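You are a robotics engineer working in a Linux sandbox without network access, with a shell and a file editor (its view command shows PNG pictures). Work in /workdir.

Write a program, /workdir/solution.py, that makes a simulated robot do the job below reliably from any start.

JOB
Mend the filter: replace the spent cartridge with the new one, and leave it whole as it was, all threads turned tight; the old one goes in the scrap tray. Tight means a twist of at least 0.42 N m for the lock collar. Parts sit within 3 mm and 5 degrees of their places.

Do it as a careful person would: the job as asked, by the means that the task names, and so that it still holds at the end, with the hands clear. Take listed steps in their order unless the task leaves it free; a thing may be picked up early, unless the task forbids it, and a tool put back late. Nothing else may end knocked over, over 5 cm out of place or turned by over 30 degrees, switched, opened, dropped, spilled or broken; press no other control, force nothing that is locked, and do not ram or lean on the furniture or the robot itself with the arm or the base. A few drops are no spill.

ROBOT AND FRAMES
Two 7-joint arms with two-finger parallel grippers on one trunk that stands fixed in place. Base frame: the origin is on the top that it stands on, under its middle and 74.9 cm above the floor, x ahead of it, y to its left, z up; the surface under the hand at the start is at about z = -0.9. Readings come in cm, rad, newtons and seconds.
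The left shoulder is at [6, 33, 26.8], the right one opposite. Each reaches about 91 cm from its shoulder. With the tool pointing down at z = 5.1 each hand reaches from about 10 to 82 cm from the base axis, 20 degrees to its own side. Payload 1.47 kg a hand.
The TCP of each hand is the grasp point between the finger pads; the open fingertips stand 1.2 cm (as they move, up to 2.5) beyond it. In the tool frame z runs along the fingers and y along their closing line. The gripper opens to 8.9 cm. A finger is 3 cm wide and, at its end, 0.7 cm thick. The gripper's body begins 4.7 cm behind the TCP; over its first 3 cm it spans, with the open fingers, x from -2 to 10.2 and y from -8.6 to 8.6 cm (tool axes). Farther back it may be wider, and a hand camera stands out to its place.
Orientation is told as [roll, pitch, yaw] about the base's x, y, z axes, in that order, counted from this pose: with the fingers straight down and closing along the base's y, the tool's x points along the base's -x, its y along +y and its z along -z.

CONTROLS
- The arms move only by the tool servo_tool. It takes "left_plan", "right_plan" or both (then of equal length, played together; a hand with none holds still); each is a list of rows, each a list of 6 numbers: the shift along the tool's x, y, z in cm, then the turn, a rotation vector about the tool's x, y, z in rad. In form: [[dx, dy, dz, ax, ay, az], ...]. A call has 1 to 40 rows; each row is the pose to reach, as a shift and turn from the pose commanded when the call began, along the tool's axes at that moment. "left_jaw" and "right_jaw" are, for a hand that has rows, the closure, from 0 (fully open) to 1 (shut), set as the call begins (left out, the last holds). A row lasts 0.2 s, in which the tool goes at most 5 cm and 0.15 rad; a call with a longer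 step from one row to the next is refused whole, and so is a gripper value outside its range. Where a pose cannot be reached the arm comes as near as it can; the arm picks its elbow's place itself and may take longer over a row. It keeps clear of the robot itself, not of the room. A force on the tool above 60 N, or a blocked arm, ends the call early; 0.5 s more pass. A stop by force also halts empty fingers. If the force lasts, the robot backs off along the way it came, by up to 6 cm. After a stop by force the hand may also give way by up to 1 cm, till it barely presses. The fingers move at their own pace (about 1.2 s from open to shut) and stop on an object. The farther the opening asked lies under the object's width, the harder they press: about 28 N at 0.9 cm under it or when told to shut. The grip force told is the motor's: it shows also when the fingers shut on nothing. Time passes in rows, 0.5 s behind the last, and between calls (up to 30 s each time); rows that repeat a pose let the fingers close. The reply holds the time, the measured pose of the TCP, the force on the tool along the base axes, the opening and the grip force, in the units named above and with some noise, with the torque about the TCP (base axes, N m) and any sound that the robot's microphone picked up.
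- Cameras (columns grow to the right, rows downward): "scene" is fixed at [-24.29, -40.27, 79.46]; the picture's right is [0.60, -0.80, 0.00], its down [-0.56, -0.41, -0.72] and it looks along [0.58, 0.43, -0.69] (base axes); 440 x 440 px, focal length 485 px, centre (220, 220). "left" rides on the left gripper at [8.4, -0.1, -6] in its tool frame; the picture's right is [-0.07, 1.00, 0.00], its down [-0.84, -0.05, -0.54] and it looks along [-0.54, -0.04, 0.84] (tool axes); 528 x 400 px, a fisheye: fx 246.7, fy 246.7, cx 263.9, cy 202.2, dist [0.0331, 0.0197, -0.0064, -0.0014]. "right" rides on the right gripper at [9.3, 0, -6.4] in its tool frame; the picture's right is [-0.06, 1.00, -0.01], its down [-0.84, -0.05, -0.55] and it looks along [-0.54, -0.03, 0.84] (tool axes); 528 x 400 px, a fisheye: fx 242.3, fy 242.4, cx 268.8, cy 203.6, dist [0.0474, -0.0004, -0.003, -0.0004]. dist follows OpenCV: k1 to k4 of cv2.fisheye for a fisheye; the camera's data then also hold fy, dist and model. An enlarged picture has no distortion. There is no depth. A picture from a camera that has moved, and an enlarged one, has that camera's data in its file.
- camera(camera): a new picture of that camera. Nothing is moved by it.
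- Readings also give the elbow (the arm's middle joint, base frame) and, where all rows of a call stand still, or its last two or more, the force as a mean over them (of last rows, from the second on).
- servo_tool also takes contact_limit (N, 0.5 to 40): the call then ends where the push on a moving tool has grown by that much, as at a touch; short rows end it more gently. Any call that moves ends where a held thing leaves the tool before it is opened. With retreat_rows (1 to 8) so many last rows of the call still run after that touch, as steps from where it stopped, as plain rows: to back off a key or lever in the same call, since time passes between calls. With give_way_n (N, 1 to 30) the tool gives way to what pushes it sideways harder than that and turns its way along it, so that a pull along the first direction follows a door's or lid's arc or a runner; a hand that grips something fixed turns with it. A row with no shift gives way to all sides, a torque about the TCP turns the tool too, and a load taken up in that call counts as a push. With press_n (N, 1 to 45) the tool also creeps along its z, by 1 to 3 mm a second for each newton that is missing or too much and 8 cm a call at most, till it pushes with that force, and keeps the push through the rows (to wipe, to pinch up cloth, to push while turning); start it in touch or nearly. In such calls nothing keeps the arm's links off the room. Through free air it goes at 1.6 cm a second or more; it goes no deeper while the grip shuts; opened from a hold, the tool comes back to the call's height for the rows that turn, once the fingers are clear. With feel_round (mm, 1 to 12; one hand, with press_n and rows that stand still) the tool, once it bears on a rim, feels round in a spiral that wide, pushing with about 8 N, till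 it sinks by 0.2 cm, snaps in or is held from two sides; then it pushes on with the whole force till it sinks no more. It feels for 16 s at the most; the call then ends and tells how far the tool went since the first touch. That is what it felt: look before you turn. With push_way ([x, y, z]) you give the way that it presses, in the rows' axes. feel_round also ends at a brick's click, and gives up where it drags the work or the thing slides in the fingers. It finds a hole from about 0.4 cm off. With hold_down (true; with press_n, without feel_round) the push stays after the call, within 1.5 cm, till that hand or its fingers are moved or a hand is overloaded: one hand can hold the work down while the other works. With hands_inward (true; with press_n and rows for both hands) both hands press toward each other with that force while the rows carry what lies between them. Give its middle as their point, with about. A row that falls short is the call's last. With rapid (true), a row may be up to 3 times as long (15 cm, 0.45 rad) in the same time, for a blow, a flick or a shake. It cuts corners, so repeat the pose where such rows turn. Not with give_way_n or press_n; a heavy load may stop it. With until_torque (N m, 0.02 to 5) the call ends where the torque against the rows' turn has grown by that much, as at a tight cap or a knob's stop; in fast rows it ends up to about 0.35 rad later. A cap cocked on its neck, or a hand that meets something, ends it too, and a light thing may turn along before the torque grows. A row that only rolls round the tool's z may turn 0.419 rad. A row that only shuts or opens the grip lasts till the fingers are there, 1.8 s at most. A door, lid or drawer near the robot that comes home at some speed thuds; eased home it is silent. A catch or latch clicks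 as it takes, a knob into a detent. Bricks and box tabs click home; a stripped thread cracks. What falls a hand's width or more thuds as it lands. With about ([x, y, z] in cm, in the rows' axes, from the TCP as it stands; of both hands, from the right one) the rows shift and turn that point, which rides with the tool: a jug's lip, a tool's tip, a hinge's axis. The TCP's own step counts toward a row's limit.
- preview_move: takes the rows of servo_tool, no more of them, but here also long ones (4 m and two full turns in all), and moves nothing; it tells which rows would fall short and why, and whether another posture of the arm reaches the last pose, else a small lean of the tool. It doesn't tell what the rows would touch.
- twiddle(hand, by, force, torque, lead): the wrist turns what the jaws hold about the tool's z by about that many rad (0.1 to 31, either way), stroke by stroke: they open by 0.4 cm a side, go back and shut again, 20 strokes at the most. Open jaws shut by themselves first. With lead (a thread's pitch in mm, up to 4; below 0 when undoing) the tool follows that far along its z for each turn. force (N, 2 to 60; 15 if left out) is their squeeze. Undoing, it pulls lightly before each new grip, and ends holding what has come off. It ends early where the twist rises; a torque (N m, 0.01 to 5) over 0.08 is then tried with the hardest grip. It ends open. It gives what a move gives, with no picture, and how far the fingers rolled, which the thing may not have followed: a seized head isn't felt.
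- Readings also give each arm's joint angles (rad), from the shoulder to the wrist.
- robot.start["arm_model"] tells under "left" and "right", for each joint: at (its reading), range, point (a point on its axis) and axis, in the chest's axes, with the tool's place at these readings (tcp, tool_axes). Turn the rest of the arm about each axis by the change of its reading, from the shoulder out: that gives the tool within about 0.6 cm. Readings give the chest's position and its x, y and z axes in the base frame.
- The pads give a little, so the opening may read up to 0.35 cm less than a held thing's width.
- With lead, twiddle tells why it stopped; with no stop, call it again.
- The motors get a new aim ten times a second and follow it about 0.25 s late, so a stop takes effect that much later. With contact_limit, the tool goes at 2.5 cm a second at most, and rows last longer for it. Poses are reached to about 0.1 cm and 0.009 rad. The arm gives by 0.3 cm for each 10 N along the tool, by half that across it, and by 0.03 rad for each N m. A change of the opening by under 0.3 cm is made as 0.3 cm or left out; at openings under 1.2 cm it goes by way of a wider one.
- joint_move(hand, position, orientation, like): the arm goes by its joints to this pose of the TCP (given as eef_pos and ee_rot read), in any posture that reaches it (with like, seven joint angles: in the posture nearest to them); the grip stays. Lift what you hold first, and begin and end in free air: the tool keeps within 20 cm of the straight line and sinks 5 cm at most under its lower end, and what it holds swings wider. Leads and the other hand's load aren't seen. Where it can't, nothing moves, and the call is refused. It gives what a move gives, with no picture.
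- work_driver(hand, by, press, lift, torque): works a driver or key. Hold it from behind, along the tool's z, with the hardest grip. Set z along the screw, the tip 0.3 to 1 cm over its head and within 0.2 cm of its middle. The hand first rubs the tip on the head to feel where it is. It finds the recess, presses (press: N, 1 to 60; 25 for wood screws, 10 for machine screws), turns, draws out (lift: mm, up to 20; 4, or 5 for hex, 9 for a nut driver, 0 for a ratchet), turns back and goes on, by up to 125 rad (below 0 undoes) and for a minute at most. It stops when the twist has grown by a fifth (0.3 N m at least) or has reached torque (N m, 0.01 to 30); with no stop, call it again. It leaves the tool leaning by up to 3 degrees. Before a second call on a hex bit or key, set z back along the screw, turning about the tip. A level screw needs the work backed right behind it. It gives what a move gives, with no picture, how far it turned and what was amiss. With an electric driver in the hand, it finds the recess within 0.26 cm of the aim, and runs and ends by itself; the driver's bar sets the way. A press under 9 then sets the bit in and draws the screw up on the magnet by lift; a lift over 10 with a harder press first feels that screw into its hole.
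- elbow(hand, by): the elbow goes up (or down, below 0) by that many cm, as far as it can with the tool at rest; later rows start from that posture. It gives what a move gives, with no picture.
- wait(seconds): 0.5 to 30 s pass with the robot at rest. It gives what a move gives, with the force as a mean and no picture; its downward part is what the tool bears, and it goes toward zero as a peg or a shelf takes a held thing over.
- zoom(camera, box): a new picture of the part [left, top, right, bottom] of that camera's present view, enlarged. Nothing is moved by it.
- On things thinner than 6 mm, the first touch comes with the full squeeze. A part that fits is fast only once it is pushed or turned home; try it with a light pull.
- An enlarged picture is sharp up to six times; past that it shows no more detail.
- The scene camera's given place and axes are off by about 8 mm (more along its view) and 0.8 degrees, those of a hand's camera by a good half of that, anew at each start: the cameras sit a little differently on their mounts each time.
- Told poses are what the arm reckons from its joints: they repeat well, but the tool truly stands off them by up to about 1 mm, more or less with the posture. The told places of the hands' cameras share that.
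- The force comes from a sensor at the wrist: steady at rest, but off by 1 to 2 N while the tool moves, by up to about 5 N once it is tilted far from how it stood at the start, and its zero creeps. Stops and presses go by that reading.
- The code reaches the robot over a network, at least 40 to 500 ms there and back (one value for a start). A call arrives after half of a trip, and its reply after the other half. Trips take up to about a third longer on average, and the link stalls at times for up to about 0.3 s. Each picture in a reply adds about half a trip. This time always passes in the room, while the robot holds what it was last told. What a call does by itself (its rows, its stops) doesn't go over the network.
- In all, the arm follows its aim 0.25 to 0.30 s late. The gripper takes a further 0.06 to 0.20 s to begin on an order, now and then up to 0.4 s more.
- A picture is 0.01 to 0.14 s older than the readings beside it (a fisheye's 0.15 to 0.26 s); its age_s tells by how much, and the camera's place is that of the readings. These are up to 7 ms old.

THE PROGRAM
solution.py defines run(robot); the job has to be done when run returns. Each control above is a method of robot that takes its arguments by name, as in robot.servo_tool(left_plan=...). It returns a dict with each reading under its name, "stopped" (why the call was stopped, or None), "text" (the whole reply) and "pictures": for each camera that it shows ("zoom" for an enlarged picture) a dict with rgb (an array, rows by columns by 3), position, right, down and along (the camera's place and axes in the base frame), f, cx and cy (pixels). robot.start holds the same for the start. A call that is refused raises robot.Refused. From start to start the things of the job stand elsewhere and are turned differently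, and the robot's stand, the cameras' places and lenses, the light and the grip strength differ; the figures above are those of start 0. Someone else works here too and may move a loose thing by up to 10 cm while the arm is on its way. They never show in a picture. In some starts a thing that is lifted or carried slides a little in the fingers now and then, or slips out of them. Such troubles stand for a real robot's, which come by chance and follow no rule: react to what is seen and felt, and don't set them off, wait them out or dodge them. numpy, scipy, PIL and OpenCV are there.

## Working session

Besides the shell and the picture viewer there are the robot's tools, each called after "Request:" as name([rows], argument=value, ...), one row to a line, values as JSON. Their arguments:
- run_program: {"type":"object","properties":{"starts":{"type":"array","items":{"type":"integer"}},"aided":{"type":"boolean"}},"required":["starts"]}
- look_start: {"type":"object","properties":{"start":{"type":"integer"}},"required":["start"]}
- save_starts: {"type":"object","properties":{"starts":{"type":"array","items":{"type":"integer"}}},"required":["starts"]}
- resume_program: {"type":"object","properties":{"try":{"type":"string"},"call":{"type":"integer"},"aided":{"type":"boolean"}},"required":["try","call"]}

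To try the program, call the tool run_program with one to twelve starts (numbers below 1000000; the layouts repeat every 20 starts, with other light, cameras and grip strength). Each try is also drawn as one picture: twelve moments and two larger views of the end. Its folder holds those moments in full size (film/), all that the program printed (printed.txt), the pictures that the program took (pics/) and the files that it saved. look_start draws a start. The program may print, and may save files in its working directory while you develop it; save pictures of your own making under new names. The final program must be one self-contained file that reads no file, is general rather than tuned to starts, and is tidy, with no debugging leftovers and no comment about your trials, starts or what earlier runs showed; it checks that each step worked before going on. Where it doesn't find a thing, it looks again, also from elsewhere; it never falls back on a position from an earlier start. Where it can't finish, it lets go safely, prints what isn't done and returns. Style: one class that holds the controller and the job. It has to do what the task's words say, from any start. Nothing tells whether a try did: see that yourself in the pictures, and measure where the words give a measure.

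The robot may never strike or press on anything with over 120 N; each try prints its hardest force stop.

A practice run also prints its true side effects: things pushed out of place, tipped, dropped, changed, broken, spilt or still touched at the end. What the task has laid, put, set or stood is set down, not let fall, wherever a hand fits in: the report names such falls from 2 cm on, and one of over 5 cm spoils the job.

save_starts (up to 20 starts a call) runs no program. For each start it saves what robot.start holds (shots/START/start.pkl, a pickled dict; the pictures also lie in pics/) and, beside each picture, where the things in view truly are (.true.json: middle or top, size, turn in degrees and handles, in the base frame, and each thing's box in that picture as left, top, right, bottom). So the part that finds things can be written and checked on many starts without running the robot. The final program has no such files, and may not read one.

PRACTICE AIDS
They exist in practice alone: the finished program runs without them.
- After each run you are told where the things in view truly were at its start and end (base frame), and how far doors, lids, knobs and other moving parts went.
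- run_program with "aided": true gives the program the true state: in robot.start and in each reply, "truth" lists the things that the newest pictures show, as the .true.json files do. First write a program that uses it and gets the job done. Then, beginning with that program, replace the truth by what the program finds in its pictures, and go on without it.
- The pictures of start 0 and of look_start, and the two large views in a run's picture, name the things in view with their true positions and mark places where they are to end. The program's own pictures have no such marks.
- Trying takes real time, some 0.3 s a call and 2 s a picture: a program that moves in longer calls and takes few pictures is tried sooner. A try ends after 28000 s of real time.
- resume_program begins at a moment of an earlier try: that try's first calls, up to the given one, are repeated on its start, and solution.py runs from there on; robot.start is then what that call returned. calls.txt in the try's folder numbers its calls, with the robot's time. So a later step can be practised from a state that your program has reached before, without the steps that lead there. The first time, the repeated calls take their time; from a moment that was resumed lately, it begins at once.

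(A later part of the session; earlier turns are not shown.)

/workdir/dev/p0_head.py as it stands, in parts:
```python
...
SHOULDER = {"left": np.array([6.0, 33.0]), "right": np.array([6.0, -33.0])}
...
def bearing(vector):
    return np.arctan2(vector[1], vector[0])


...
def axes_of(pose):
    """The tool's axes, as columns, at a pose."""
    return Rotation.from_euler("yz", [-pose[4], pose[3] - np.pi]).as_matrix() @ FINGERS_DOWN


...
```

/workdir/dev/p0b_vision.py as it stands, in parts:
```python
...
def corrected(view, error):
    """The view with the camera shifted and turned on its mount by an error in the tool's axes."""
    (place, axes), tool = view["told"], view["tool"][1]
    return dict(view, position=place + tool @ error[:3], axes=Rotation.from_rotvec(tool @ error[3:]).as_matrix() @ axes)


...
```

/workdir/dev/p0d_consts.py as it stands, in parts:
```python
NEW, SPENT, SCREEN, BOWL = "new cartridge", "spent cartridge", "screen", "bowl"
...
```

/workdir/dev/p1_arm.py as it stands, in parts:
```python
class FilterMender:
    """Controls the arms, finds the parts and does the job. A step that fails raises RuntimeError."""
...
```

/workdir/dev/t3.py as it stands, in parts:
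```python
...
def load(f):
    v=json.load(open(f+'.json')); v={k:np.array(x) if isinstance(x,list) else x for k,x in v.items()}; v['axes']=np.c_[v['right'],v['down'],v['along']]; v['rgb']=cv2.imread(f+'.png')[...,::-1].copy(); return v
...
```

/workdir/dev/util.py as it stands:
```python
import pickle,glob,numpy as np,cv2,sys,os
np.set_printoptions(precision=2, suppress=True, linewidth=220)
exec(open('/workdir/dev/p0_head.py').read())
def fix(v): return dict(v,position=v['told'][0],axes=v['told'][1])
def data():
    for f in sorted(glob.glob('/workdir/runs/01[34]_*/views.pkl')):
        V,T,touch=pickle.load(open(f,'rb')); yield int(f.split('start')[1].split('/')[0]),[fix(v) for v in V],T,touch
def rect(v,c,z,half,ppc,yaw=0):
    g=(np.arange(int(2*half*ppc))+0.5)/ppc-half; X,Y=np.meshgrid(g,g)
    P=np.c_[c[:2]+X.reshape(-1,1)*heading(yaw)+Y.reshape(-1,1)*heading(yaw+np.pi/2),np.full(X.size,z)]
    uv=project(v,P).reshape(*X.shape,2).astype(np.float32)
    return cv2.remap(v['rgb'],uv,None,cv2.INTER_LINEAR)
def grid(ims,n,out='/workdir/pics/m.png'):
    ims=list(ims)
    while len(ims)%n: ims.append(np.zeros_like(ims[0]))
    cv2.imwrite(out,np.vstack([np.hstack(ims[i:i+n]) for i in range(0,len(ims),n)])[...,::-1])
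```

Request:
run_program(starts=[40,41,42,45], aided=true)

```text
start 40: the program ran to its end; ended at 511 s after 240 calls; force stops 0; side effects: none; picture: runs/016_start40/film.png
truly, at the start (base frame, cm): new cartridge middle [22.2, -19.1, 3.7], turned -70.0 degrees; filter bowl middle [20.7, -5.0, 9.7], turned -104.0 degrees; lock collar middle [20.7, -5.0, 4.4], turned -104.0 degrees; scrap top [37.9, 16.5, -0.5], turned -76.0 degrees; scrap tray middle [37.9, 16.5, 0.6], turned -76.0 degrees; leaflet middle [46.2, -24.3, 12.6], turned -115.0 degrees
truly, at the end (base frame, cm): new cartridge middle [20.7, -4.9, 7.8], turned -46.0 degrees; sediment screen middle [20.7, -4.9, 11.2], turned -104.0 degrees; filter bowl middle [25.3, -18.4, 4.4], turned -103.0 degrees; lock collar middle [25.3, -18.5, 0.1], turned 2.0 degrees; spent cartridge middle [38.1, 16.5, 4.0], turned -100.0 degrees; scrap top [37.9, 16.5, -0.5], turned -76.0 degrees
Not done: the bowl doesn't keep still

start 41: the program ran to its end; ended at 65 s after 36 calls; force stops 0; side effects: the hand isn't clear of sf screen; picture: runs/016_start41/film.png
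truly, at the start (base frame, cm): new cartridge middle [25.8, -5.4, 3.7], turned 171.0 degrees; filter bowl middle [24.1, 2.9, 9.2], turned -84.0 degrees; lock collar middle [24.1, 2.9, 4.3], turned -84.0 degrees; scrap top [25.6, 22.2, 0.0], turned -104.0 degrees; scrap tray middle [25.6, 22.2, 1.1], turned -104.0 degrees; leaflet middle [50.4, 3.7, 12.6], turned -97.0 degrees
truly, at the end (base frame, cm): new cartridge middle [25.8, -5.4, 3.7], turned 171.0 degrees; filter bowl middle [24.1, 2.9, 9.2], turned -84.0 degrees; lock collar middle [24.1, 2.9, 4.3], turned -84.0 degrees; scrap top [25.6, 22.2, 0.0], turned -104.0 degrees; scrap tray middle [25.6, 22.2, 1.1], turned -104.0 degrees; leaflet middle [50.4, 3.7, 12.6], turned -97.0 degrees
Not done: the new cartridge doesn't keep still

start 42: the program ran to its end; ended at 424 s after 254 calls; force stops 0; side effects: none; picture: runs/016_start42/film.png
truly, at the start (base frame, cm): new cartridge middle [26.8, -25.0, 3.3], turned 132.0 degrees; filter bowl middle [22.9, -4.0, 8.7], turned -85.0 degrees; lock collar middle [22.9, -4.0, 3.9], turned -85.0 degrees; scrap top [12.7, 6.8, -0.4], turned -87.0 degrees; leaflet middle [53.4, -10.4, 12.3], turned -103.0 degrees
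truly, at the end (base frame, cm): new cartridge middle [22.9, -4.1, 7.0], turned 129.0 degrees; sediment screen middle [31.2, 12.7, 0.6], turned -88.0 degrees; filter bowl middle [27.7, -18.9, 3.9], turned -87.0 degrees; lock collar middle [27.7, -18.9, 0.1], turned 118.0 degrees; spent cartridge middle [12.8, 6.8, 3.7], turned -13.0 degrees; scrap top [12.7, 6.8, -0.4], turned -87.0 degrees; scrap tray middle [12.7, 6.8, 0.7], turned -87.0 degrees; leaflet middle [53.4, -10.4, 12.3], turned -103.0 degrees
Not done: the screen couldn't be moved

start 45: the program ran to its end; ended at 643 s after 324 calls; force stops 0; side effects: none; picture: runs/016_start45/film.png
truly, at the start (base frame, cm): new cartridge middle [43.8, -22.7, 4.2], turned 73.0 degrees; filter bowl middle [28.1, 0.6, 10.1], turned -76.0 degrees; lock collar middle [28.1, 0.6, 4.9], turned -76.0 degrees; scrap top [31.9, 15.5, 0.1], turned -79.0 degrees; scrap tray middle [31.9, 15.5, 1.2], turned -79.0 degrees; leaflet middle [58.3, 6.5, 14.1], turned -63.0 degrees
truly, at the end (base frame, cm): new cartridge middle [28.0, 0.5, 8.2], turned 72.0 degrees; sediment screen middle [28.0, 0.5, 11.5], turned -15.0 degrees; filter bowl middle [28.2, -14.4, 4.9], turned -76.0 degrees; lock collar middle [28.2, -14.4, 0.8], turned 43.0 degrees; spent cartridge middle [32.0, 15.6, 4.5], turned -79.0 degrees; scrap top [31.9, 15.5, 0.1], turned -79.0 degrees; leaflet middle [58.3, 6.5, 14.1], turned -63.0 degrees; scrap tray middle [31.9, 15.5, 1.2], turned -79.0 degrees
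Not done: the bowl doesn't keep still
```

```bash
cd /workdir; cut -c1-210 runs/016_start40/log.txt | grep -v " T " | head -100
```

```text
[24 48]   short [20.68 -4.97 13.7  -1.01  0.  ] [20.67 -4.97 17.42 -1.01 -0.  ] stopped in row 10 (right hand): the force on the tool changed by as much as was asked; the commanded pose now lies on the row's li
[25 49] plate [20.68 -4.97 -1.01  1.33  1.04] [ 0.4  -0.13 -0.24  0.    0.    0.01] 15 18
[25 49]   fit new cartridge 8 0.16 [20.59 -7.16 -1.01] [0.   0.   1.04]
[25 49]   fit new cartridge 8 0.0 [-4.09  6.26 -1.01] [0.   0.   1.04]
[25 49]   fit new cartridge 8 0.74 [ 22.08 -19.25  -1.01] [0.   0.   1.04]
[27 52]   fit new cartridge 9 0.62 [ 22.13 -19.13  -1.01] [0.   0.   1.04]
[27 52] == new cartridge <lambda>
[29 55]   fit new cartridge 10 0.62 [ 22.15 -19.12  -1.01] [0.   0.   1.04]
[33 63]    gripped [ 22.16 -19.11   5.84] F [-0.3 -0.3  0.5] gap 3.8 24.5 REL (array([-0.01, -0.05, -0.14]), 0)
[35 66]    lifted [ 22.16 -19.15   6.78] F [ 0.  -0.2 -1. ] gap 3.8 24.8 REL (array([-0.04, -0.07, -0.1 ]), 0)
[37 68]    carry [ 22.16 -19.19   8.41] F [ 0.2  0.  -1.2] gap 3.8 24.4 REL (array([-0.21, -0.02, -0.17]), 0)
[39 75]    carried [17.61 10.01  8.29] F [ 0.1  0.1 -0.7] gap 3.8 24.5 REL (array([-0.08, -0.07, -0.09]), 0)
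[40 80]   short [17.68 10.03  5.04 -0.79  0.  ] [17.63 10.01  5.89 -0.79 -0.  ] stopped in row 15 (right hand): the force on the tool changed by as much as was asked; the commanded pose now lies on the row's li
[41 80]    lowered [17.63 10.01  5.89] F [-0.4 -0.1  0.8] gap 3.8 24.7 REL (array([-0.09, -0.05, -0.09]), 0)
[41 80]   left 0.05
[44 85] == unscrew
[44 85] sweep [-80.41  11.27]
[49 104]   pull 10.8 0.02 [20.75 -4.96] [  1.9   2.6 -11. ]
[55 119]   pull 16.1 0.04 [20.79 -4.96] [ -0.1   0.5 -16.3]
[61 134]   pull 11.0 0.04 [20.77 -4.96] [ -2.6   2.5 -11.2]
[67 149]   pull 13.0 0.05 [20.74 -4.96] [  0.9   2.4 -10.3]
[73 164]   pull 13.2 0.01 [20.73 -4.97] [  1.2   3.3 -13.2]
[79 179]   pull 12.5 -0.0 [20.7  -4.97] [  1.6   3.2 -12.6]
[85 194]   pull 11.3 -0.02 [20.75 -4.96] [ -2.3   2.3 -11.4]
[91 209]   pull 15.4 0.01 [20.77 -4.96] [ -1.    1.2 -15.4]
[97 224]   pull 12.2 0.05 [20.68 -4.97] [  2.4  -0.6 -12.3]
[103 239]   pull 16.8 0.03 [20.76 -4.96] [  0.3   0.6 -16.3]
[109 254]   pull 17.0 0.05 [20.74 -4.97] [ -0.2   0.7 -16.3]
[115 269]   pull 12.0 0.03 [20.74 -4.96] [ -3.2   1.7 -10.2]
[121 285]   pull 2.9 0.36 [20.72 -4.97] [-0.3  0.  -0.6]
[124 290] == bowl park
[130 301]    gripped [20.65 -4.96 12.48] F [ 0.  -0.6 -0.1] gap 4.64 24.9 REL (array([ 0.13, -0.03, -0.12]), 0)
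[132 304]    lifted [20.74 -4.99 13.45] F [-0.2  0.1 -1.3] gap 4.64 25.4 REL (array([ 0.05, -0.08, -0.15]), 0)
[134 307]    carry [20.65 -4.99 23.38] F [ 0.   0.  -1.7] gap 4.64 25.1 REL (array([ 0.13, -0.06, -0.12]), 0)
[136 312]    carried [ 25.17 -18.48   9.62] F [ 0.1 -0.3 -1.5] gap 4.64 25.0 REL (array([ 0.12, -0.05, -0.08]), 0)
[137 317]   short [ 25.19 -18.47   6.29   0.2    0.  ] [ 25.18 -18.48   7.07   0.19   0.  ] stopped in row 16 (right hand): the force on the tool changed by as much as was asked; the commanded pose now lies on 
[138 317]    lowered [ 25.18 -18.48   7.07] F [-0.2 -0.5  0.2] gap 4.64 25.3 REL (array([ 0.11, -0.05, -0.13]), 0)
[138 317]   left -0.02
[141 322] == screen park
[147 332]    gripped [20.7  -4.98 12.94] F [0.  0.1 0.1] gap 2.96 24.7 REL (array([-0.01, -0.09, -0.07]), 0)
[149 335]    lifted [20.74 -4.98 13.97] F [-0.1 -0.4 -0.1] gap 2.96 25.0 REL (array([ 0.05, -0.07, -0.04]), 0)
[151 337]    carry [20.67 -4.99 17.7 ] F [-0.2  0.1 -0.2] gap 2.96 25.3 REL (array([ 0.03, -0.09, -0.01]), 0)
[153 342]    carried [32.68 -0.47  4.83] F [0.2 0.  0. ] gap 2.96 25.2 REL (array([ 0.01, -0.08, -0.08]), 0)
[154 347]   short [32.7  -0.47  1.56  0.13  0.  ] [32.76 -0.44  2.42  0.13 -0.  ] stopped in row 15 (right hand): the force on the tool changed by as much as was asked; the commanded pose now lies on the row's 
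[155 347]    lowered [32.76 -0.44  2.42] F [-0.3 -0.2  0.5] gap 2.96 24.2 REL (array([ 0.02, -0.04, -0.09]), 0)
[155 347]   left 0.06
[158 352] == spent cartridge scrap
[164 363]    gripped [20.69 -4.98  9.93] F [-0.1 -0.1  0.1] gap 3.8 26.2 REL (array([-0.01, -0.06, -0.09]), 0)
[166 366]    lifted [20.76 -4.98 11.  ] F [-0.1  0.  -1.4] gap 3.8 25.9 REL (array([ 0.03, -0.06, -0.02]), 0)
[168 368]    carry [20.7  -4.99 13.14] F [ 0.  -0.3 -1. ] gap 3.8 26.1 REL (array([-0.01, -0.07, -0.08]), 0)
[170 374]    carried [37.26 16.43 15.1 ] F [-0.2 -0.1 -0.9] gap 3.8 25.8 REL (array([ 0.01, -0.05, -0.12]), 1)
[171 374]   tray {'middle': array([38.01, 16.49]), 'turn': np.float64(0.24005003361150162), 'half': array([5.86, 6.62])}
[172 374]    carry [37.26 16.43 15.1 ] F [-0.2 -0.1 -0.9] gap 3.8 25.8 REL (array([ 0.01, -0.05, -0.12]), 1)
[174 378]    carried [37.96 16.43 10.55] F [ 0.  -0.1 -1. ] gap 3.8 25.8 REL (array([ 0.01, -0.05, -0.17]), 1)
[175 384]   short [37.96 16.48  5.28  0.25  0.  ] [38.06 16.44  6.17  0.25  0.  ] stopped in row 21 (right hand): the force on the tool changed by as much as was asked; the commanded pose now lies on the row's 
[176 384]    lowered [38.06 16.44  6.17] F [0.2 0.2 0.5] gap 3.8 25.4 REL (array([-0.08, -0.07, -0.15]), 0)
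[176 384]   left 0.09
[179 389] == new cartridge insert
[181 393]   fit new cartridge 41 0.88 [17.66 10.04 -1.01] [0.   0.   1.04]
[185 400]    gripped [17.68 10.09  5.86] F [0.1 0.1 0. ] gap 3.76 24.1 REL (array([-0.01, -0.11, -0.14]), 0)
[187 403]    lifted [17.7  10.03  6.84] F [-0.2  0.1 -1.2] gap 3.76 24.3 REL (array([-0.04, -0.08, -0.06]), 0)
[189 405]    carry [17.63 10.04  8.38] F [-0.1 -0.2 -1.1] gap 3.76 24.0 REL (array([-0.07, -0.08, -0.12]), 0)
[191 409]    carried [20.71 -4.93 13.15] F [ 0.1 -0.2 -1.1] gap 3.76 23.8 REL (array([-0.07, -0.04, -0.05]), 0)
[192 413]   short [20.76 -4.96  9.21  0.19  0.  ] [20.74 -4.94 10.89  0.18 -0.  ] stopped in row 11 (right hand): the force on the tool changed by as much as was asked; the commanded pose now lies on the row's 
[193 413]    lowered [20.74 -4.94 10.89] F [ 0.3 -0.1 -1.1] gap 3.76 23.8 REL (array([ 0.  , -0.04, -0.11]), 0)
[193 413]   left 0.88
[194 419]   short [20.74 -4.94 10.89  0.18 -0.  ] [20.8  -4.97  9.99  0.18 -0.  ] None
[194 419]   pressed [ 0.04 -0.01 -0.02 -0.   -0.  ]
[195 419]    seated [20.8  -4.97  9.99] F [0.7 0.4 4.2] gap 3.76 23.9 REL (array([-0.05, -0.07, -0.11]), 0)
[201 432]   short [20.72 -4.97 11.72  0.19  0.  ] [20.66 -5.03 14.74  0.19 -0.  ] stopped in row 12 (right hand): the force on the tool changed by as much as was asked; the commanded pose now lies on the row's 
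[202 433]   top 0.02
[202 433] == screen insert
[204 437]   fit screen 49 0.75 [32.75 -0.42 -1.01] [0.   0.   1.04]
[208 444]    gripped [32.76 -0.4   2.44] F [ 0.  -0.1 -0.1] gap 2.96 25.6 REL (array([-0.03, -0.12, -0.15]), 0)
[210 447]    lifted [32.74 -0.52  3.45] F [ 0.1 -0.4 -0.4] gap 2.96 25.0 REL (array([-0.  , -0.12, -0.14]), 0)
[212 449]    carry [32.76 -0.45  4.99] F [ 0.   0.1 -0.4] gap 2.96 25.4 REL (array([-0.03, -0.05, -0.1 ]), 0)
[214 454]    carried [20.74 -4.96 17.7 ] F [ 0.1  0.1 -0.2] gap 2.96 25.1 REL (array([-0.  , -0.08, -0.09]), 0)
[215 460]   short [20.74 -4.96 12.22  0.19  0.  ] [20.78 -4.94 12.99  0.19  0.01] stopped in row 21 (right hand): the force on the tool changed by as much as was asked; the commanded pose now lies on the row's 
[216 460]    lowered [20.78 -4.94 12.99] F [-0.2 -0.1  0.4] gap 2.96 24.9 REL (array([-0.04, -0.06, -0.1 ]), 0)
[216 460]   left -0.03
[217 465]   pressed [ 0.04  0.02 -0.04 -0.   -0.  ]
[218 465]    seated [20.78 -4.94 12.98] F [-0.1 -0.1  6.1] gap 2.96 25.0 REL (array([-0.05, -0.06, -0.11]), 0)
[224 478]   short [20.72 -4.97 12.13  0.19  0.  ] [20.67 -5.   15.15  0.19  0.01] stopped in row 11 (right hand): the force on the tool changed by as much as was asked; the commanded pose now lies on the row's 
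[225 479]   top 0.02
[225 479] == bowl insert
[227 482]   fit bowl 57 0.76 [ 9.31 -8.93 -1.01] [0.   0.   1.04]
[229 485]   fit bowl 58 0.68 [-0.66  6.58 -1.01] [0.   0.   1.04]
[230 492]   short [-0.66  6.58 14.57  0.99  0.  ] [-0.64  6.58 18.04  0.99 -0.  ] None
[231 492]   fit bowl 59 0.7 [-1.17 -7.22 -1.01] [0.   0.   1.04]
[232 496]   short [-1.17 -7.22 14.57  0.64  0.  ] [-1.14 -7.18 35.53  0.64 -0.  ] None
[233 496]   fit bowl 60 -0.16 [-4.86 -3.55 -1.01] [0.   0.   1.04]
[234 496]   fit bowl 61 0.53 [-18.48 -48.91  -1.01] [0.   0.   1.04]
[235 496]   fit bowl 62 -1.0 None None
[237 503]   fit bowl 63 0.27 [ 2.64  2.44 -1.01] [0.   0.   1.04]
[238 503]   fit bowl 64 0.62 [ 2.73 -0.61 -1.01] [0.   0.   1.04]
[239 503]   fit bowl 65 0.65 [ 0.68  3.51 -1.01] [0.   0.   1.04]
[240 510]   short [ 0.68  3.51 14.57  2.47  0.  ] [ 0.67  3.51 30.45  2.47 -0.  ] None
[241 510]   fit bowl 66 0.36 [ 7.19 -6.8  -1.01] [0.   0.   1.04]
```

```bash
cd /workdir; cut -c1-200 runs/016_start41/log.txt | grep -v " T " | head -14; echo; tail -14 runs/016_start42/log.txt | cut -c1-200
```

```text
[24 44]   short [24.08  2.88 13.29 -1.    0.  ] [24.1   2.88 16.39 -1.   -0.  ] stopped in row 12 (right hand): the force on the tool changed by as much as was asked; the commanded pose now lies on th
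[25 45] plate [24.08  2.88 -0.34  1.67  0.93] [ 0.19  0.11 -0.1  -0.   -0.   -0.  ] 12 13
[25 45]   fit new cartridge 8 0.53 [22.93  1.38 -0.34] [0.   0.   0.93]
[25 45]   fit new cartridge 8 0.27 [22.87  2.13 -0.34] [0.   0.   0.93]
[25 45]   fit new cartridge 8 0.67 [-1.17 -1.1  -0.34] [0.   0.   0.93]
[26 49]   short [-1.17 -1.1  12.82 -0.31  0.  ] [ 4.22 -0.31 14.22 -0.46 -0.  ] None
[27 49]   fit new cartridge 9 0.0 [ 0.82  9.64 -0.34] [0.   0.   0.93]
[28 49]   fit new cartridge 10 0.63 [22.37  2.14 -0.34] [0.   0.   0.93]
[29 49]   fit new cartridge 11 0.95 [25.71 -5.37 -0.34] [0.   0.   0.93]
[31 53]   fit new cartridge 12 0.57 [27.66  5.78 -0.34] [0.   0.   0.93]
[33 57]   fit new cartridge 13 0.98 [25.67 -5.38 -0.34] [0.   0.   0.93]
[35 60]   fit new cartridge 14 0.55 [27.74  5.71 -0.34] [0.   0.   0.93]
[37 64]   fit new cartridge 15 0.99 [25.67 -5.43 -0.34] [0.   0.   0.93]

[229 399]   short [31.52 12.61  2.22  2.87  0.  ] [31.43 12.29  4.65  2.86 -0.  ] None
[231 401]   short [31.52 12.61  6.94  2.87 -0.  ] [31.61 12.28  5.35  2.86  0.  ] None
[232 402]   short [31.52 12.61  6.94  2.86  0.  ] [31.67 12.3   5.67  2.85 -0.  ] None
[233 402]   fit screen 53 0.85 [31.57 12.6  -0.83] [0.   0.   0.92]
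[235 405]   short [31.57 12.6   2.22  2.86  0.  ] [31.84 12.31  3.21  2.85 -0.  ] None
[237 407]   short [31.57 12.6   5.67  2.85 -0.  ] [31.92 12.32  3.95  2.85 -0.  ] None
[238 408]   short [31.57 12.6   6.94  2.86  0.  ] [31.96 12.34  5.04  2.84  0.  ] None
[239 408]   fit screen 54 0.82 [31.48 12.61 -0.83] [0.   0.   0.92]
[241 410]   short [31.48 12.61  2.22  2.86  0.  ] [31.47 12.42  5.02  2.84 -0.  ] None
[245 413]   fit screen 55 0.84 [31.5  12.62 -0.83] [0.   0.   0.92]
[247 416]   short [31.5  12.62  2.22  2.86  0.  ] [31.6  12.46  6.92  2.86 -0.  ] None
[251 419]   fit screen 56 0.84 [31.5  12.61 -0.83] [0.   0.   0.92]
[253 422]   short [31.5  12.61  2.22  2.86  0.  ] [31.9  12.35  5.09  2.85  0.  ] None
[255 424]   short [31.5  12.61  6.95  2.86  0.  ] [31.88 12.38  5.58  2.85  0.  ] None
```

```bash
cd /workdir; grep -v " T \|pull" runs/016_start42/log.txt | sed -n 18,52p | cut -c1-130; tail -3 runs/016_start42/calls.txt | cut -c1-300
```

```text
[127 245]   short [24.33 -4.09  5.85 -0.05  0.83] [24.17 -4.16  5.11 -0.05  0.83] None
[130 251]   short [23.26 -5.25  5.38 -1.45  0.83] [23.44 -5.17  6.08 -1.44  0.83] None
[142 274] == bowl park
[148 284]    gripped [22.86 -4.09 11.2 ] F [0.1 0.1 0.3] gap 4.16 24.9 REL (array([ 0.07, -0.08, -0.02]), 0)
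[150 286]    lifted [22.87 -4.02 12.15] F [-0.2 -0.3 -0.6] gap 4.16 25.0 REL (array([ 0.06, -0.11, -0.07]), 0)
[152 288]    carry [22.79 -4.07 20.9 ] F [ 0.3 -0.1 -0.8] gap 4.16 24.7 REL (array([ 0.13, -0.05, -0.02]), 0)
[154 292]    carried [ 27.48 -19.06   8.93] F [ 0.1  0.  -0.7] gap 4.16 25.0 REL (array([ 0.14, -0.16, -0.09]), 0)
[155 296]   short [ 27.56 -19.04   5.6    0.12   0.  ] [ 27.58 -19.04   6.36   0.12  -0.  ] stopped in row 16 (right hand): the fo
[156 296]    lowered [ 27.58 -19.04   6.36] F [0.2 0.1 0.3] gap 4.16 24.4 REL (array([ 0.14, -0.14, -0.06]), 0)
[156 296]   left -0.04
[159 299] == screen park
[165 307]    gripped [23.02 -4.07 11.67] F [0.2 0.  0.1] gap 2.68 25.8 REL (array([-0.15, -0.08, -0.03]), 0)
[167 309]    lifted [23.04 -4.09 12.67] F [ 0.2  0.1 -0.1] gap 2.68 25.7 REL (array([-0.07, -0.09, -0.13]), 0)
[169 310]    carry [23.02 -4.03 15.81] F [0.2 0.1 0.1] gap 2.68 25.1 REL (array([-0.16, -0.04, -0.09]), 0)
[171 316]    carried [27.65 19.9   4.67] F [0.1 0.4 0.1] gap 2.68 25.9 REL (array([ 0.  ,  0.01, -0.23]), 0)
[172 320]   short [27.5  19.96  1.45  0.13  0.  ] [27.58 19.94  2.08  0.13  0.  ] stopped in row 18 (right hand): the force on the
[173 320]    lowered [27.58 19.94  2.08] F [ 0.  -0.2  1. ] gap 2.68 25.9 REL (array([-0.02, -0.06, -0.22]), 0)
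[173 320]   left -0.17
[176 323] == spent cartridge scrap
[182 333]    gripped [23.11 -4.08  8.94] F [-0.1 -0.3  0.6] gap 3.41 25.7 REL (array([-0.16, -0.03, -0.07]), 0)
[184 334]    lifted [23.05 -4.02  9.96] F [ 0.   0.1 -0.4] gap 3.41 25.3 REL (array([-0.1 , -0.06, -0.05]), 0)
[186 336]    carry [23.11 -4.11 11.76] F [-0.1 -0.1 -0.6] gap 3.41 25.3 REL (array([-0.14, -0.14, -0.05]), 1)
[188 339]    carried [13.22  6.77 14.53] F [-0.2 -0.1 -0.5] gap 3.41 25.4 REL (array([-0.04, -0.12, -0.08]), 0)
[189 339]   tray {'middle': array([12.87,  6.86]), 'turn': np.float64(0.03242520966134048), 'half': array([5.36, 6.88])}
[190 339]    carry [13.22  6.77 14.53] F [-0.2 -0.1 -0.5] gap 3.41 25.4 REL (array([-0.04, -0.12, -0.08]), 0)
[192 342]    carried [12.88  6.92 10.03] F [ 0.1 -0.4 -0.5] gap 3.41 25.7 REL (array([-0.08, -0.07, -0.08]), 0)
[193 347]   short [12.88  6.93  4.75  1.4   0.  ] [12.89  6.97  5.62  1.4  -0.  ] stopped in row 20 (right hand): the force on the
[194 347]    lowered [12.89  6.97  5.62] F [ 0.2 -0.3  0.6] gap 3.41 25.4 REL (array([-0.13, -0.07, -0.09]), 0)
[194 347]   left 0.07
[197 350] == new cartridge insert
[199 353]   fit new cartridge 41 0.95 [34.96  7.74 -0.83] [0.   0.   0.92]
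[203 359]    gripped [34.96  7.69  5.3 ] F [0.3 0.2 0. ] gap 3.41 25.4 REL (array([ 0.06,  0.03, -0.07]), 0)
[205 360]    lifted [34.96  7.71  6.24] F [ 0.6  0.4 -0.6] gap 3.41 25.0 REL (array([ 0.12, -0.08, -0.03]), 0)
[207 362]    carry [34.98  7.73  7.55] F [ 0.6 -0.2 -0.8] gap 3.41 25.2 REL (array([ 0.12,  0.  , -0.02]), 0)
[209 365]    carried [23.05 -4.15 11.74] F [ 0.6  0.2 -0.6] gap 3.41 24.9 REL (array([ 0.08, -0.08, -0.03]), 0)
252 421.7 s servo_tool
253 422.6 s servo_tool
254 423.5 s servo_tool
```

View /workdir/runs/016_start42/film.png

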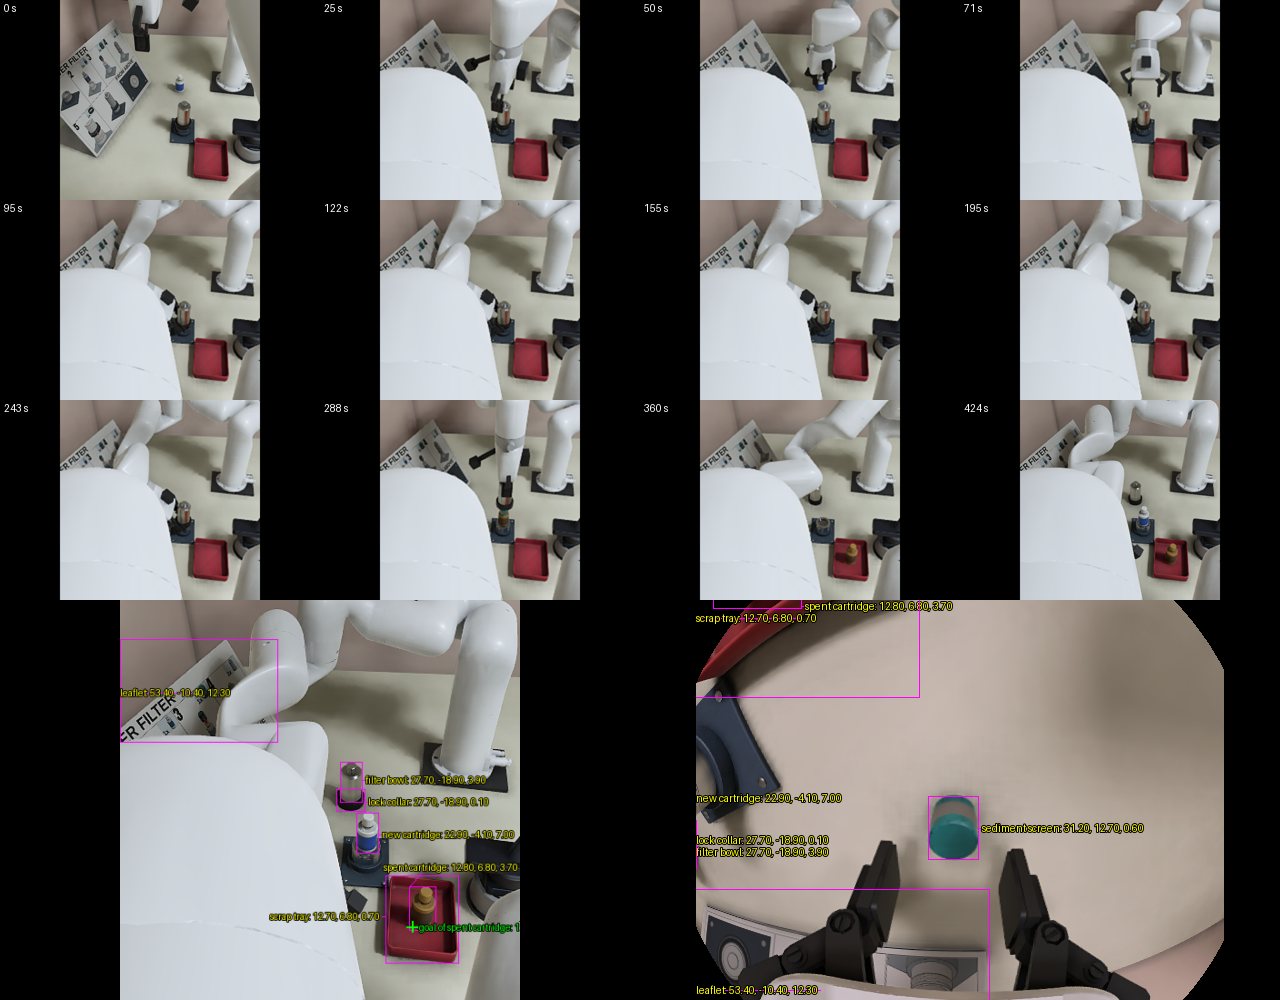

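```bash
cd /workdir; grep "T sediment\|T scrap\|T leaflet\|T new\|==" runs/016_start42/log.txt | cut -c1-130; grep "pull\|sweep\|plate" runs/016_start42/log.txt | cut -c1-130;  python3 - <<'E'
import pickle,glob,numpy as np
np.set_printoptions(precision=2, suppress=True, linewidth=220)
s=pickle.load(open(sorted(glob.glob('/workdir/shots/*/start.pkl'))[0],'rb'))
m=s['arm_model']['right']
for k,v in m.items():
    if isinstance(v,list) and isinstance(v[0],dict):
        for j in v: print(j)
    else: print(k,v)
E
```

```text
[1 0]       T new cartridge [26.8, -25.0, 3.3] tilt 0 [-0.8, 7.4]
[1 0]       T leaflet [53.4, -10.4, 12.3] tilt 0 [-0.8, 25.4]
[6 10]       T scrap tray [12.7, 6.8, 0.7] tilt 0 [-0.8, 2.1]
[27 42] == new cartridge <lambda>
[34 52]       T new cartridge [26.7, -25.0, 4.3] tilt 1 [0.2, 8.3]
[36 54]       T new cartridge [26.7, -24.9, 5.6] tilt 0 [1.5, 9.7]
[38 58]       T new cartridge [34.8, 7.9, 5.7] tilt 0 [1.6, 9.8]
[40 62]       T new cartridge [34.9, 7.8, 3.3] tilt 0 [-0.8, 7.4]
[44 66] == unscrew
[142 274] == bowl park
[152 288]       T sediment screen [22.9, -4.0, 10.0] tilt 0 [8.6, 11.4]
[159 299] == screen park
[166 309]       T sediment screen [22.9, -4.0, 11.1] tilt 0 [9.7, 12.4]
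[168 310]       T sediment screen [22.9, -4.0, 14.2] tilt 0 [12.8, 15.6]
[170 316]       T sediment screen [27.7, 19.9, 3.2] tilt 0 [1.8, 4.6]
[172 320]       T sediment screen [27.6, 20.0, 0.6] tilt 0 [-0.8, 2.0]
[176 323] == spent cartridge scrap
[197 350] == new cartridge insert
[204 360]       T new cartridge [34.9, 7.9, 4.2] tilt 0 [0.2, 8.3]
[206 362]       T new cartridge [35.0, 7.9, 5.5] tilt 0 [1.5, 9.6]
[208 365]       T new cartridge [23.0, -4.0, 9.6] tilt 0 [5.6, 13.7]
[210 368]       T new cartridge [22.9, -4.0, 7.8] tilt 0 [3.7, 11.9]
[212 373]       T new cartridge [22.9, -4.1, 7.0] tilt 1 [2.9, 11.1]
[220 383] == screen insert
[221 387]       T sediment screen [31.2, 12.7, 0.6] tilt 0 [-0.8, 2.0]
[25 39] plate [22.84 -4.06 -0.83  1.65  0.92] [ 0.4  -0.05 -0.38  0.    0.   -0.  ] 14 14
[44 66] sweep [-82.95  -2.74]
[49 82]   pull 14.1 0.06 [22.96 -4.05] [  4.1  -2.4 -13.3]
[55 94]   pull 13.0 0.12 [23.04 -4.04] [  0.6  -6.1 -10.9]
[61 107]   pull 12.2 0.05 [23.07 -4.03] [ -0.2  -6.1 -10.7]
[67 119]   pull 12.6 0.12 [23.04 -4.04] [-0.2 -6.2 -9.8]
[73 132]   pull 12.5 0.1 [23.09 -4.03] [  0.3  -5.9 -10.6]
[79 144]   pull 14.6 0.05 [23.07 -4.03] [  0.3  -6.  -14.8]
[85 157]   pull 15.5 0.09 [23.09 -4.03] [  0.5  -6.1 -15.6]
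[91 170]   pull 14.0 0.08 [23.07 -4.03] [  0.2  -5.7 -14.1]
[97 182]   pull 11.5 0.08 [23.13 -4.03] [ -1.8  -4.6 -11.8]
[103 195]   pull 11.7 0.0 [23.1  -4.03] [ -1.7  -5.  -12.2]
[109 208]   pull 7.9 0.17 [23.06 -4.03] [-1.9 -6.7 -6.1]
[115 220]   pull 10.2 0.15 [23.08 -4.03] [-1.6 -2.6 -9.8]
[121 232]   pull 10.9 0.17 [23.06 -4.03] [ 0.3 -5.9 -7.3]
[127 245]   pull 11.3 -0.29 [23.11 -4.03] [ -1.4  -0.2 -16. ]
[133 258]   pull 9.5 0.32 [22.97 -4.05] [-1.8 -3.8 -1.2]
[139 271]   pull 3.0 0.4 [23.06 -4.04] [ 0.7 -3.5 -1.3]
at [1.12347, -0.53529, -0.66619, 2.24606, -0.32934, 1.3453, -2.53492]
range [[-3.05433, 3.05433], [-2.02458, 2.05949], [-3.05433, 3.05433], [-0.05236, 3.15905], [-3.05433, 3.05433], [-1.65806, 3.10669], [-3.05433, 3.05433]]
point [[6.0, -33.0, 0.0], [6.0, -33.0, 0.0], [-0.46, -46.48, 25.21], [4.0, -44.68, 27.31], [34.22, -26.8, 26.76], [34.22, -26.8, 26.76], [40.46, -22.48, 17.05]]
axis [[0.0, 0.0, 1.0], [-0.9016, 0.4325, 0.0], [-0.2206, -0.4599, 0.8601], [-0.479, 0.8193, 0.3152], [0.8011, 0.5548, -0.2247], [-0.5693, 0.8221, 0.0], [-0.0009, -0.0006, -1.0]]
slides [False, False, False, False, False, False, False]
tcp [40.44, -22.49, 2.07]
tool_axes [[-1.0, 0.0009, 0.0009], [0.0009, 1.0, -0.0006], [-0.0009, -0.0006, -1.0]]
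```

```bash
cd /workdir; cat > dev/kin.py <<'E'
exec(open('/workdir/dev/util.py').read())
M=pickle.load(open(sorted(glob.glob('/workdir/shots/*/start.pkl'))[0],'rb'))['arm_model']['right']
def fk(q):
    R=np.eye(3); t=np.zeros(3); pts=[]; ax=[]
    for i in range(7):
        p=np.array(M['point'][i]); a=np.array(M['axis'][i]); a=a/np.linalg.norm(a)
        pts.append(R@p+t+[0,0,26.8]); ax.append(R@a)
        Q=Rotation.from_rotvec(a*(q[i]-M['at'][i])).as_matrix()
        t=R@(p-Q@p)+t; R=R@Q
    return R@M['tcp']+t+[0,0,26.8], R@np.array(M['tool_axes']).T, np.array(pts), np.array(ax)
def jac(q):
    p,R,P,A=fk(q); return np.r_[np.cross(A,p-P).T/25,A.T]
def ik(pose,q,up=True):
    for it in range(200):
        p,R,P,A=fk(q); J=jac(q); e=np.r_[(pose[:3]-p)/25,Rotation.from_matrix(axes_of(pose)@R.T).as_rotvec()]
        g=np.r_[np.cross(A[:3],P[3]-P[:3])[:,2],0,0,0,0]/30*up
        Ji=np.linalg.pinv(J); d=Ji@e+0.5*(g-Ji@J@g); q=q+d/max(1,np.abs(d).max()/0.1)
        if np.abs(d).max()<1e-3: break
    return q
E
python3 - <<'E'
exec(open('/workdir/dev/kin.py').read())
for c in ([22.9,-4],[27.3,13.2],[35.4,-11.5]):
    b=bearing(SHOULDER['right']-c); q=np.array(M['at']); q[6]=1
    print(c,np.degrees(b))
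    q=ik(np.r_[c,10,b+3.0,0],q)
    for d in np.arange(3.0,0,-0.3):
        pose=np.r_[c,4.5,b+d,0.83]; q=ik(pose,q); p,R,P,A=fk(q)
        print(round(d,1),q,P[3],P[5],np.linalg.svd(jac(q))[1][-1].round(3))
E
```

```text
[22.9, -4] -120.23186252231132
3.0 [ 1.01  0.54 -0.01  1.95  0.07  1.48  0.05] [ 16.51 -16.52  49.25] [31.33  6.02 26.76] 0.461
2.7 [ 0.9   0.51 -0.01  2.    0.22  1.44  0.17] [ 17.82 -18.2   49.76] [34.47  2.39 26.69] 0.468
2.4 [ 0.8   0.46 -0.    2.09  0.37  1.37  0.27] [ 18.37 -20.27  50.7 ] [36.18 -2.02 26.56] 0.481
2.1 [ 0.72  0.39 -0.    2.21  0.53  1.27  0.36] [ 18.08 -22.49  51.9 ] [36.31 -6.64 26.42] 0.494
1.8 [ 0.66  0.3  -0.01  2.36  0.72  1.16  0.42] [ 16.93 -24.58  53.18] [ 34.92 -10.92  26.29] 0.503
1.5 [ 0.63  0.21 -0.02  2.52  0.94  1.03  0.46] [ 15.1  -26.46  54.38] [ 32.25 -14.43  26.2 ] 0.493
1.2 [ 0.63  0.11 -0.01  2.67  1.21  0.91  0.47] [ 12.81 -28.12  55.37] [ 28.7  -16.82  26.16] 0.427
0.9 [0.65 0.01 0.03 2.8  1.56 0.78 0.46] [ 10.33 -29.52  56.05] [ 24.72 -17.9   26.19] 0.346
0.6 [ 0.71 -0.07  0.09  2.89  2.    0.66  0.4 ] [  8.14 -30.56  56.39] [ 20.91 -17.67  26.32] 0.288
0.3 [ 0.78 -0.11  0.17  2.92  2.54  0.55  0.27] [  6.73 -31.03  56.5 ] [ 17.91 -16.47  26.56] 0.26
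[27.3, 13.2] -114.75154263791208
3.0 [1.1  1.19 0.   0.77 0.08 2.   0.1 ] [19.32 -7.03 32.68] [35.07 23.78 26.74] 0.138
2.7 [1.01 1.1  0.02 0.95 0.23 1.88 0.3 ] [21.17 -8.9  35.49] [38.96 20.01 26.51] 0.202
2.4 [0.93 0.97 0.02 1.2  0.38 1.71 0.46] [ 22.11 -11.18  39.07] [41.14 15.37 26.2 ] 0.277
2.1 [0.87 0.83 0.02 1.45 0.54 1.51 0.57] [ 22.16 -13.61  42.58] [41.53 10.45 25.88] 0.344
1.8 [0.83 0.7  0.02 1.7  0.71 1.31 0.65] [ 21.37 -15.93  45.74] [40.22  5.82 25.61] 0.4
1.5 [0.82 0.58 0.02 1.92 0.92 1.1  0.71] [ 19.9  -17.95  48.4 ] [37.46  1.98 25.43] 0.435
1.2 [0.82 0.47 0.04 2.12 1.17 0.9  0.73] [ 18.09 -19.62  50.48] [33.65 -0.65 25.35] 0.418
0.9 [0.89 0.39 0.04 2.26 1.52 0.71 0.7 ] [ 15.85 -20.44  51.93] [29.38 -1.75 25.46] 0.348
0.6 [ 1.03  0.34 -0.    2.33  1.94  0.55  0.61] [ 13.6  -20.51  52.73] [25.34 -1.34 25.75] 0.284
0.3 [ 1.14  0.32 -0.03  2.34  2.46  0.4   0.42] [ 12.07 -20.15  52.96] [22.45  0.2  26.28] 0.243
[35.4, -11.5] -143.82227469241374
3.0 [ 0.59  0.61 -0.01  1.82  0.07  1.54  0.06] [ 23.59 -21.19  47.71] [47.15 -5.73 26.76] 0.435
2.7 [ 0.49  0.59 -0.    1.87  0.22  1.49  0.19] [ 24.15 -23.33  48.32] [ 48.6  -10.4   26.67] 0.444
2.4 [0.4  0.53 0.   1.97 0.37 1.41 0.3 ] [ 23.85 -25.53  49.42] [ 48.38 -15.19  26.52] 0.46
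2.1 [0.32 0.45 0.01 2.11 0.53 1.3  0.39] [ 22.71 -27.51  50.82] [ 46.6  -19.51  26.35] 0.478
1.8 [0.26 0.37 0.   2.27 0.72 1.17 0.45] [ 20.85 -29.03  52.29] [ 43.54 -22.89  26.2 ] 0.492
1.5 [ 0.23  0.27 -0.    2.43  0.95  1.04  0.49] [ 18.47 -30.03  53.67] [ 39.63 -25.01  26.1 ] 0.486
1.2 [0.23 0.17 0.01 2.58 1.22 0.9  0.51] [ 15.81 -30.63  54.81] [ 35.38 -25.71  26.07] 0.427
0.9 [0.26 0.08 0.05 2.71 1.57 0.76 0.49] [ 13.17 -30.86  55.61] [ 31.32 -25.02  26.12] 0.35
0.6 [0.31 0.01 0.1  2.8  2.02 0.64 0.42] [ 11.   -30.81  56.07] [ 28.01 -23.22  26.29] 0.292
0.3 [ 0.37 -0.03  0.17  2.83  2.55  0.53  0.26] [  9.74 -30.58  56.23] [ 25.9  -20.96  26.58] 0.262
```

```bash
cd /workdir; cat > dev/u2.py <<'E'
import pickle,glob,numpy as np,cv2,sys,os,json
np.set_printoptions(precision=2, suppress=True, linewidth=220)
exec(''.join(open('/workdir/dev/'+f).read() for f in "p0_head.py p0d_consts.py p0b_vision.py p0c_parts.py p1_arm.py p2_room.py p3_find.py p4_parts.py p5_collar.py p6_job.py".split()))
def views(run):
    V=pickle.load(open(f'/workdir/runs/{run}/views.pkl','rb'))
    for v in V: v['run']=run
    return V
def load(v):
    f=glob.glob(f"/workdir/runs/{v['run']}/pics/{v['n']-1:03d}_*.png")[0]
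    return corrected(dict(v,rgb=cv2.imread(f)[...,::-1].copy()),v['err'])
def grid(ims,n,out='/workdir/pics/m.png',size=300):
    ims=[np.dstack([np.nan_to_num(i,nan=.5)*255]*3).clip(0,255).astype(np.uint8) if i.ndim==2 else i for i in ims]
    ims=[cv2.resize(np.pad(i,((0,max(0,i.shape[1]-i.shape[0])),(0,0),(0,0))),(size,size),interpolation=cv2.INTER_AREA) for i in ims]
    while len(ims)%n: ims.append(np.zeros_like(ims[0]))
    cv2.imwrite(out,np.vstack([np.hstack(ims[i:i+n]) for i in range(0,len(ims),n)])[...,::-1])
def mender(v):
    m=FilterMender.__new__(FilterMender); m.hand='right'; m.parts=dict(v['parts']); m.leaflet=v['leaflet']; m.tray=None; m.held=v['held']; m.hold=v['hold']
    p=v['plate']; m.plate,m.axis,m.table,m.scale=p,p[:2],p[2],p[4]; m.log=lambda *a:None; m.views=[]; m.state={'right_finger_gap':v['gap']}
    return m
E
python3 - <<'E'
exec(open('/workdir/dev/u2.py').read())
A=views('016_start40'); B=views('016_start45'); C=views('016_start41'); D=views('016_start42')
ims=[]
for V in (A,B,D):
    idx=[i for i,v in enumerate(V) if v['held']==BOWL]
    for i in (idx[0]-1,idx[0],idx[2],idx[-1]+1):
        ims.append(load(V[i])['rgb'])
grid(ims,4,size=370)
E
```

```text
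Traceback (most recent call last):
  File "<stdin>", line 7, in <module>
  File "<string>", line 9, in load
IndexError: list index out of range
```

View /workdir/pics/m.png

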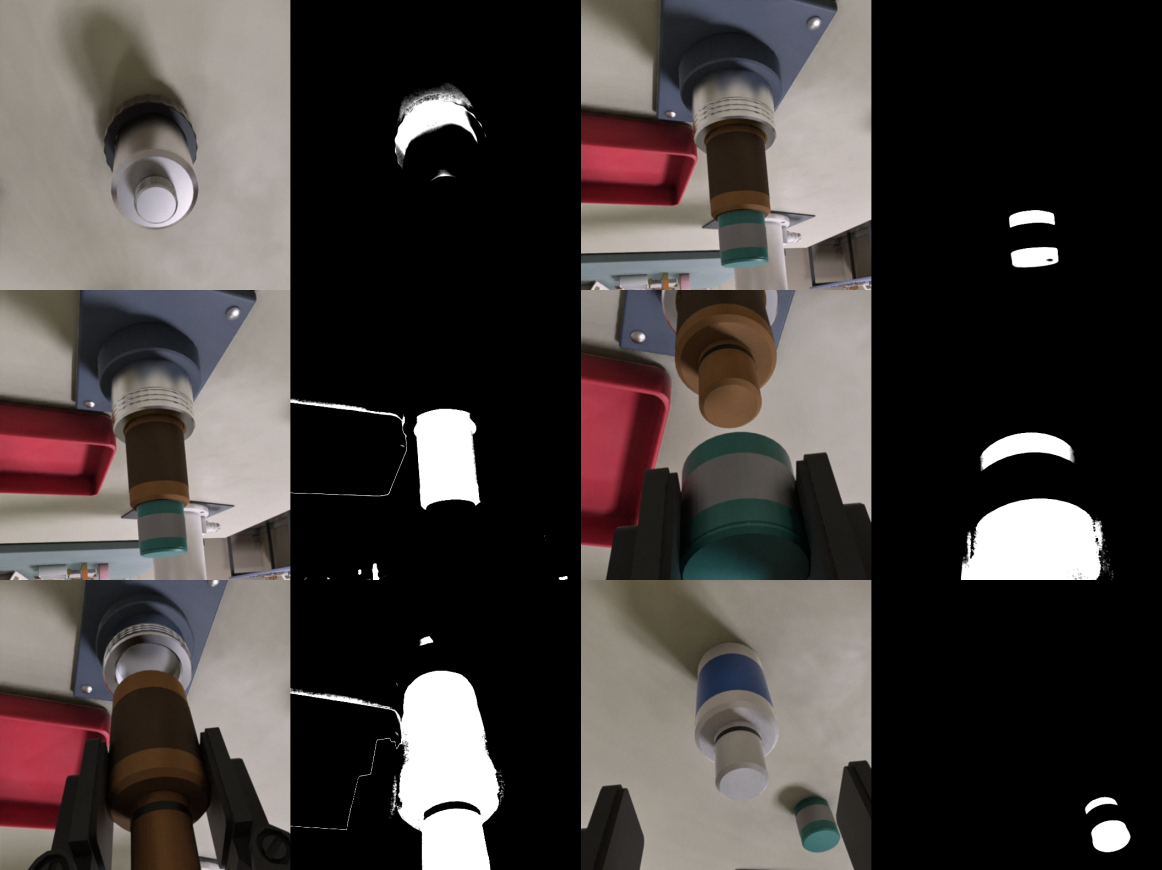

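```bash
cd /workdir; ls runs/016_start40/pics | grep png | tr '\n' ' '; python3 - <<'E'
exec(open('/workdir/dev/u2.py').read())
print([v['n'] for v in views('016_start40')])
E
du -sh runs/016_start40; df -h /workdir | tail -1
```

```text
000_left.png 000_right.png 000_scene.png 005_right.png 008_right.png 010_right.png 013_zoom.png 015_zoom.png 018_zoom.png 020_zoom.png 023_zoom.png 025_zoom.png 033_zoom.png 036_zoom.png 041_zoom.png 043_zoom.png 046_zoom.png 049_zoom.png 051_zoom.png 055_zoom.png 157_zoom.png 161_zoom.png 163_zoom.png 165_zoom.png 168_zoom.png 170_zoom.png 173_zoom.png 175_zoom.png 180_zoom.png 182_zoom.png 184_zoom.png 186_zoom.png 188_zoom.png 192_zoom.png 194_zoom.png 198_zoom.png 200_zoom.png 203_zoom.png 205_zoom.png 206_right.png 207_zoom.png 209_zoom.png 211_zoom.png 215_zoom.png 217_zoom.png 221_zoom.png 223_zoom.png 225_zoom.png 227_zoom.png 230_zoom.png 232_zoom.png 235_zoom.png 242_zoom.png 246_zoom.png 248_zoom.png 250_zoom.png 252_zoom.png 255_zoom.png 257_zoom.png 260_zoom.png 266_zoom.png 269_zoom.png 271_zoom.png 273_zoom.png 274_right.png 275_zoom.png 277_zoom.png 278_right.png 279_zoom.png 281_zoom.png [5, 7, 9, 11, 13, 15, 17, 19, 21, 27, 29, 33, 35, 37, 39, 41, 44, 126, 130, 132, 134, 136, 138, 141, 143, 147, 149, 151, 153, 155, 158, 160, 164, 166, 168, 170, 171, 172, 174, 176, 179, 181, 185, 187, 189, 191, 193, 195, 198, 204, 208, 210, 212, 214, 216, 218, 221, 227, 229, 231, 233, 234, 235, 237, 238, 239, 241]
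26M	runs/016_start40
/dev/vda        252G  1.9G   80G   3% /
```

```bash
cd /workdir; python3 - <<'E'
s=open('/workdir/dev/u2.py').read()
s=s.replace("""    for v in V: v['run']=run
""","""    F=[(f,json.load(open(f))) for f in sorted(glob.glob(f'/workdir/runs/{run}/pics/*[tm].json'),key=lambda f:int(os.path.basename(f).split('_')[0])) if '/000_' not in f]
    for v in V:
        while np.abs(F[0][1]['position']-v['told'][0]).max()>0.02 or abs(F[0][1]['f']-v['f'])>1: F.pop(0)
        v['run']=run; v['file']=F.pop(0)[0][:-4]+'png'
""").replace("""    f=glob.glob(f"/workdir/runs/{v['run']}/pics/{v['n']-1:03d}_*.png")[0]
""","    f=v['file']\n")
open('/workdir/dev/u2.py','w').write(s)
exec(s)
A=views('016_start40'); B=views('016_start45'); C=views('016_start41'); D=views('016_start42')
ims=[]
for V in (A,B,D):
    idx=[i for i,v in enumerate(V) if v['held']==BOWL]
    for i in (idx[0]-1,idx[0],idx[2],idx[-1]+1):
        ims.append(load(V[i])['rgb'])
grid(ims,4,size=370)
E
```

```text
(no output)
```

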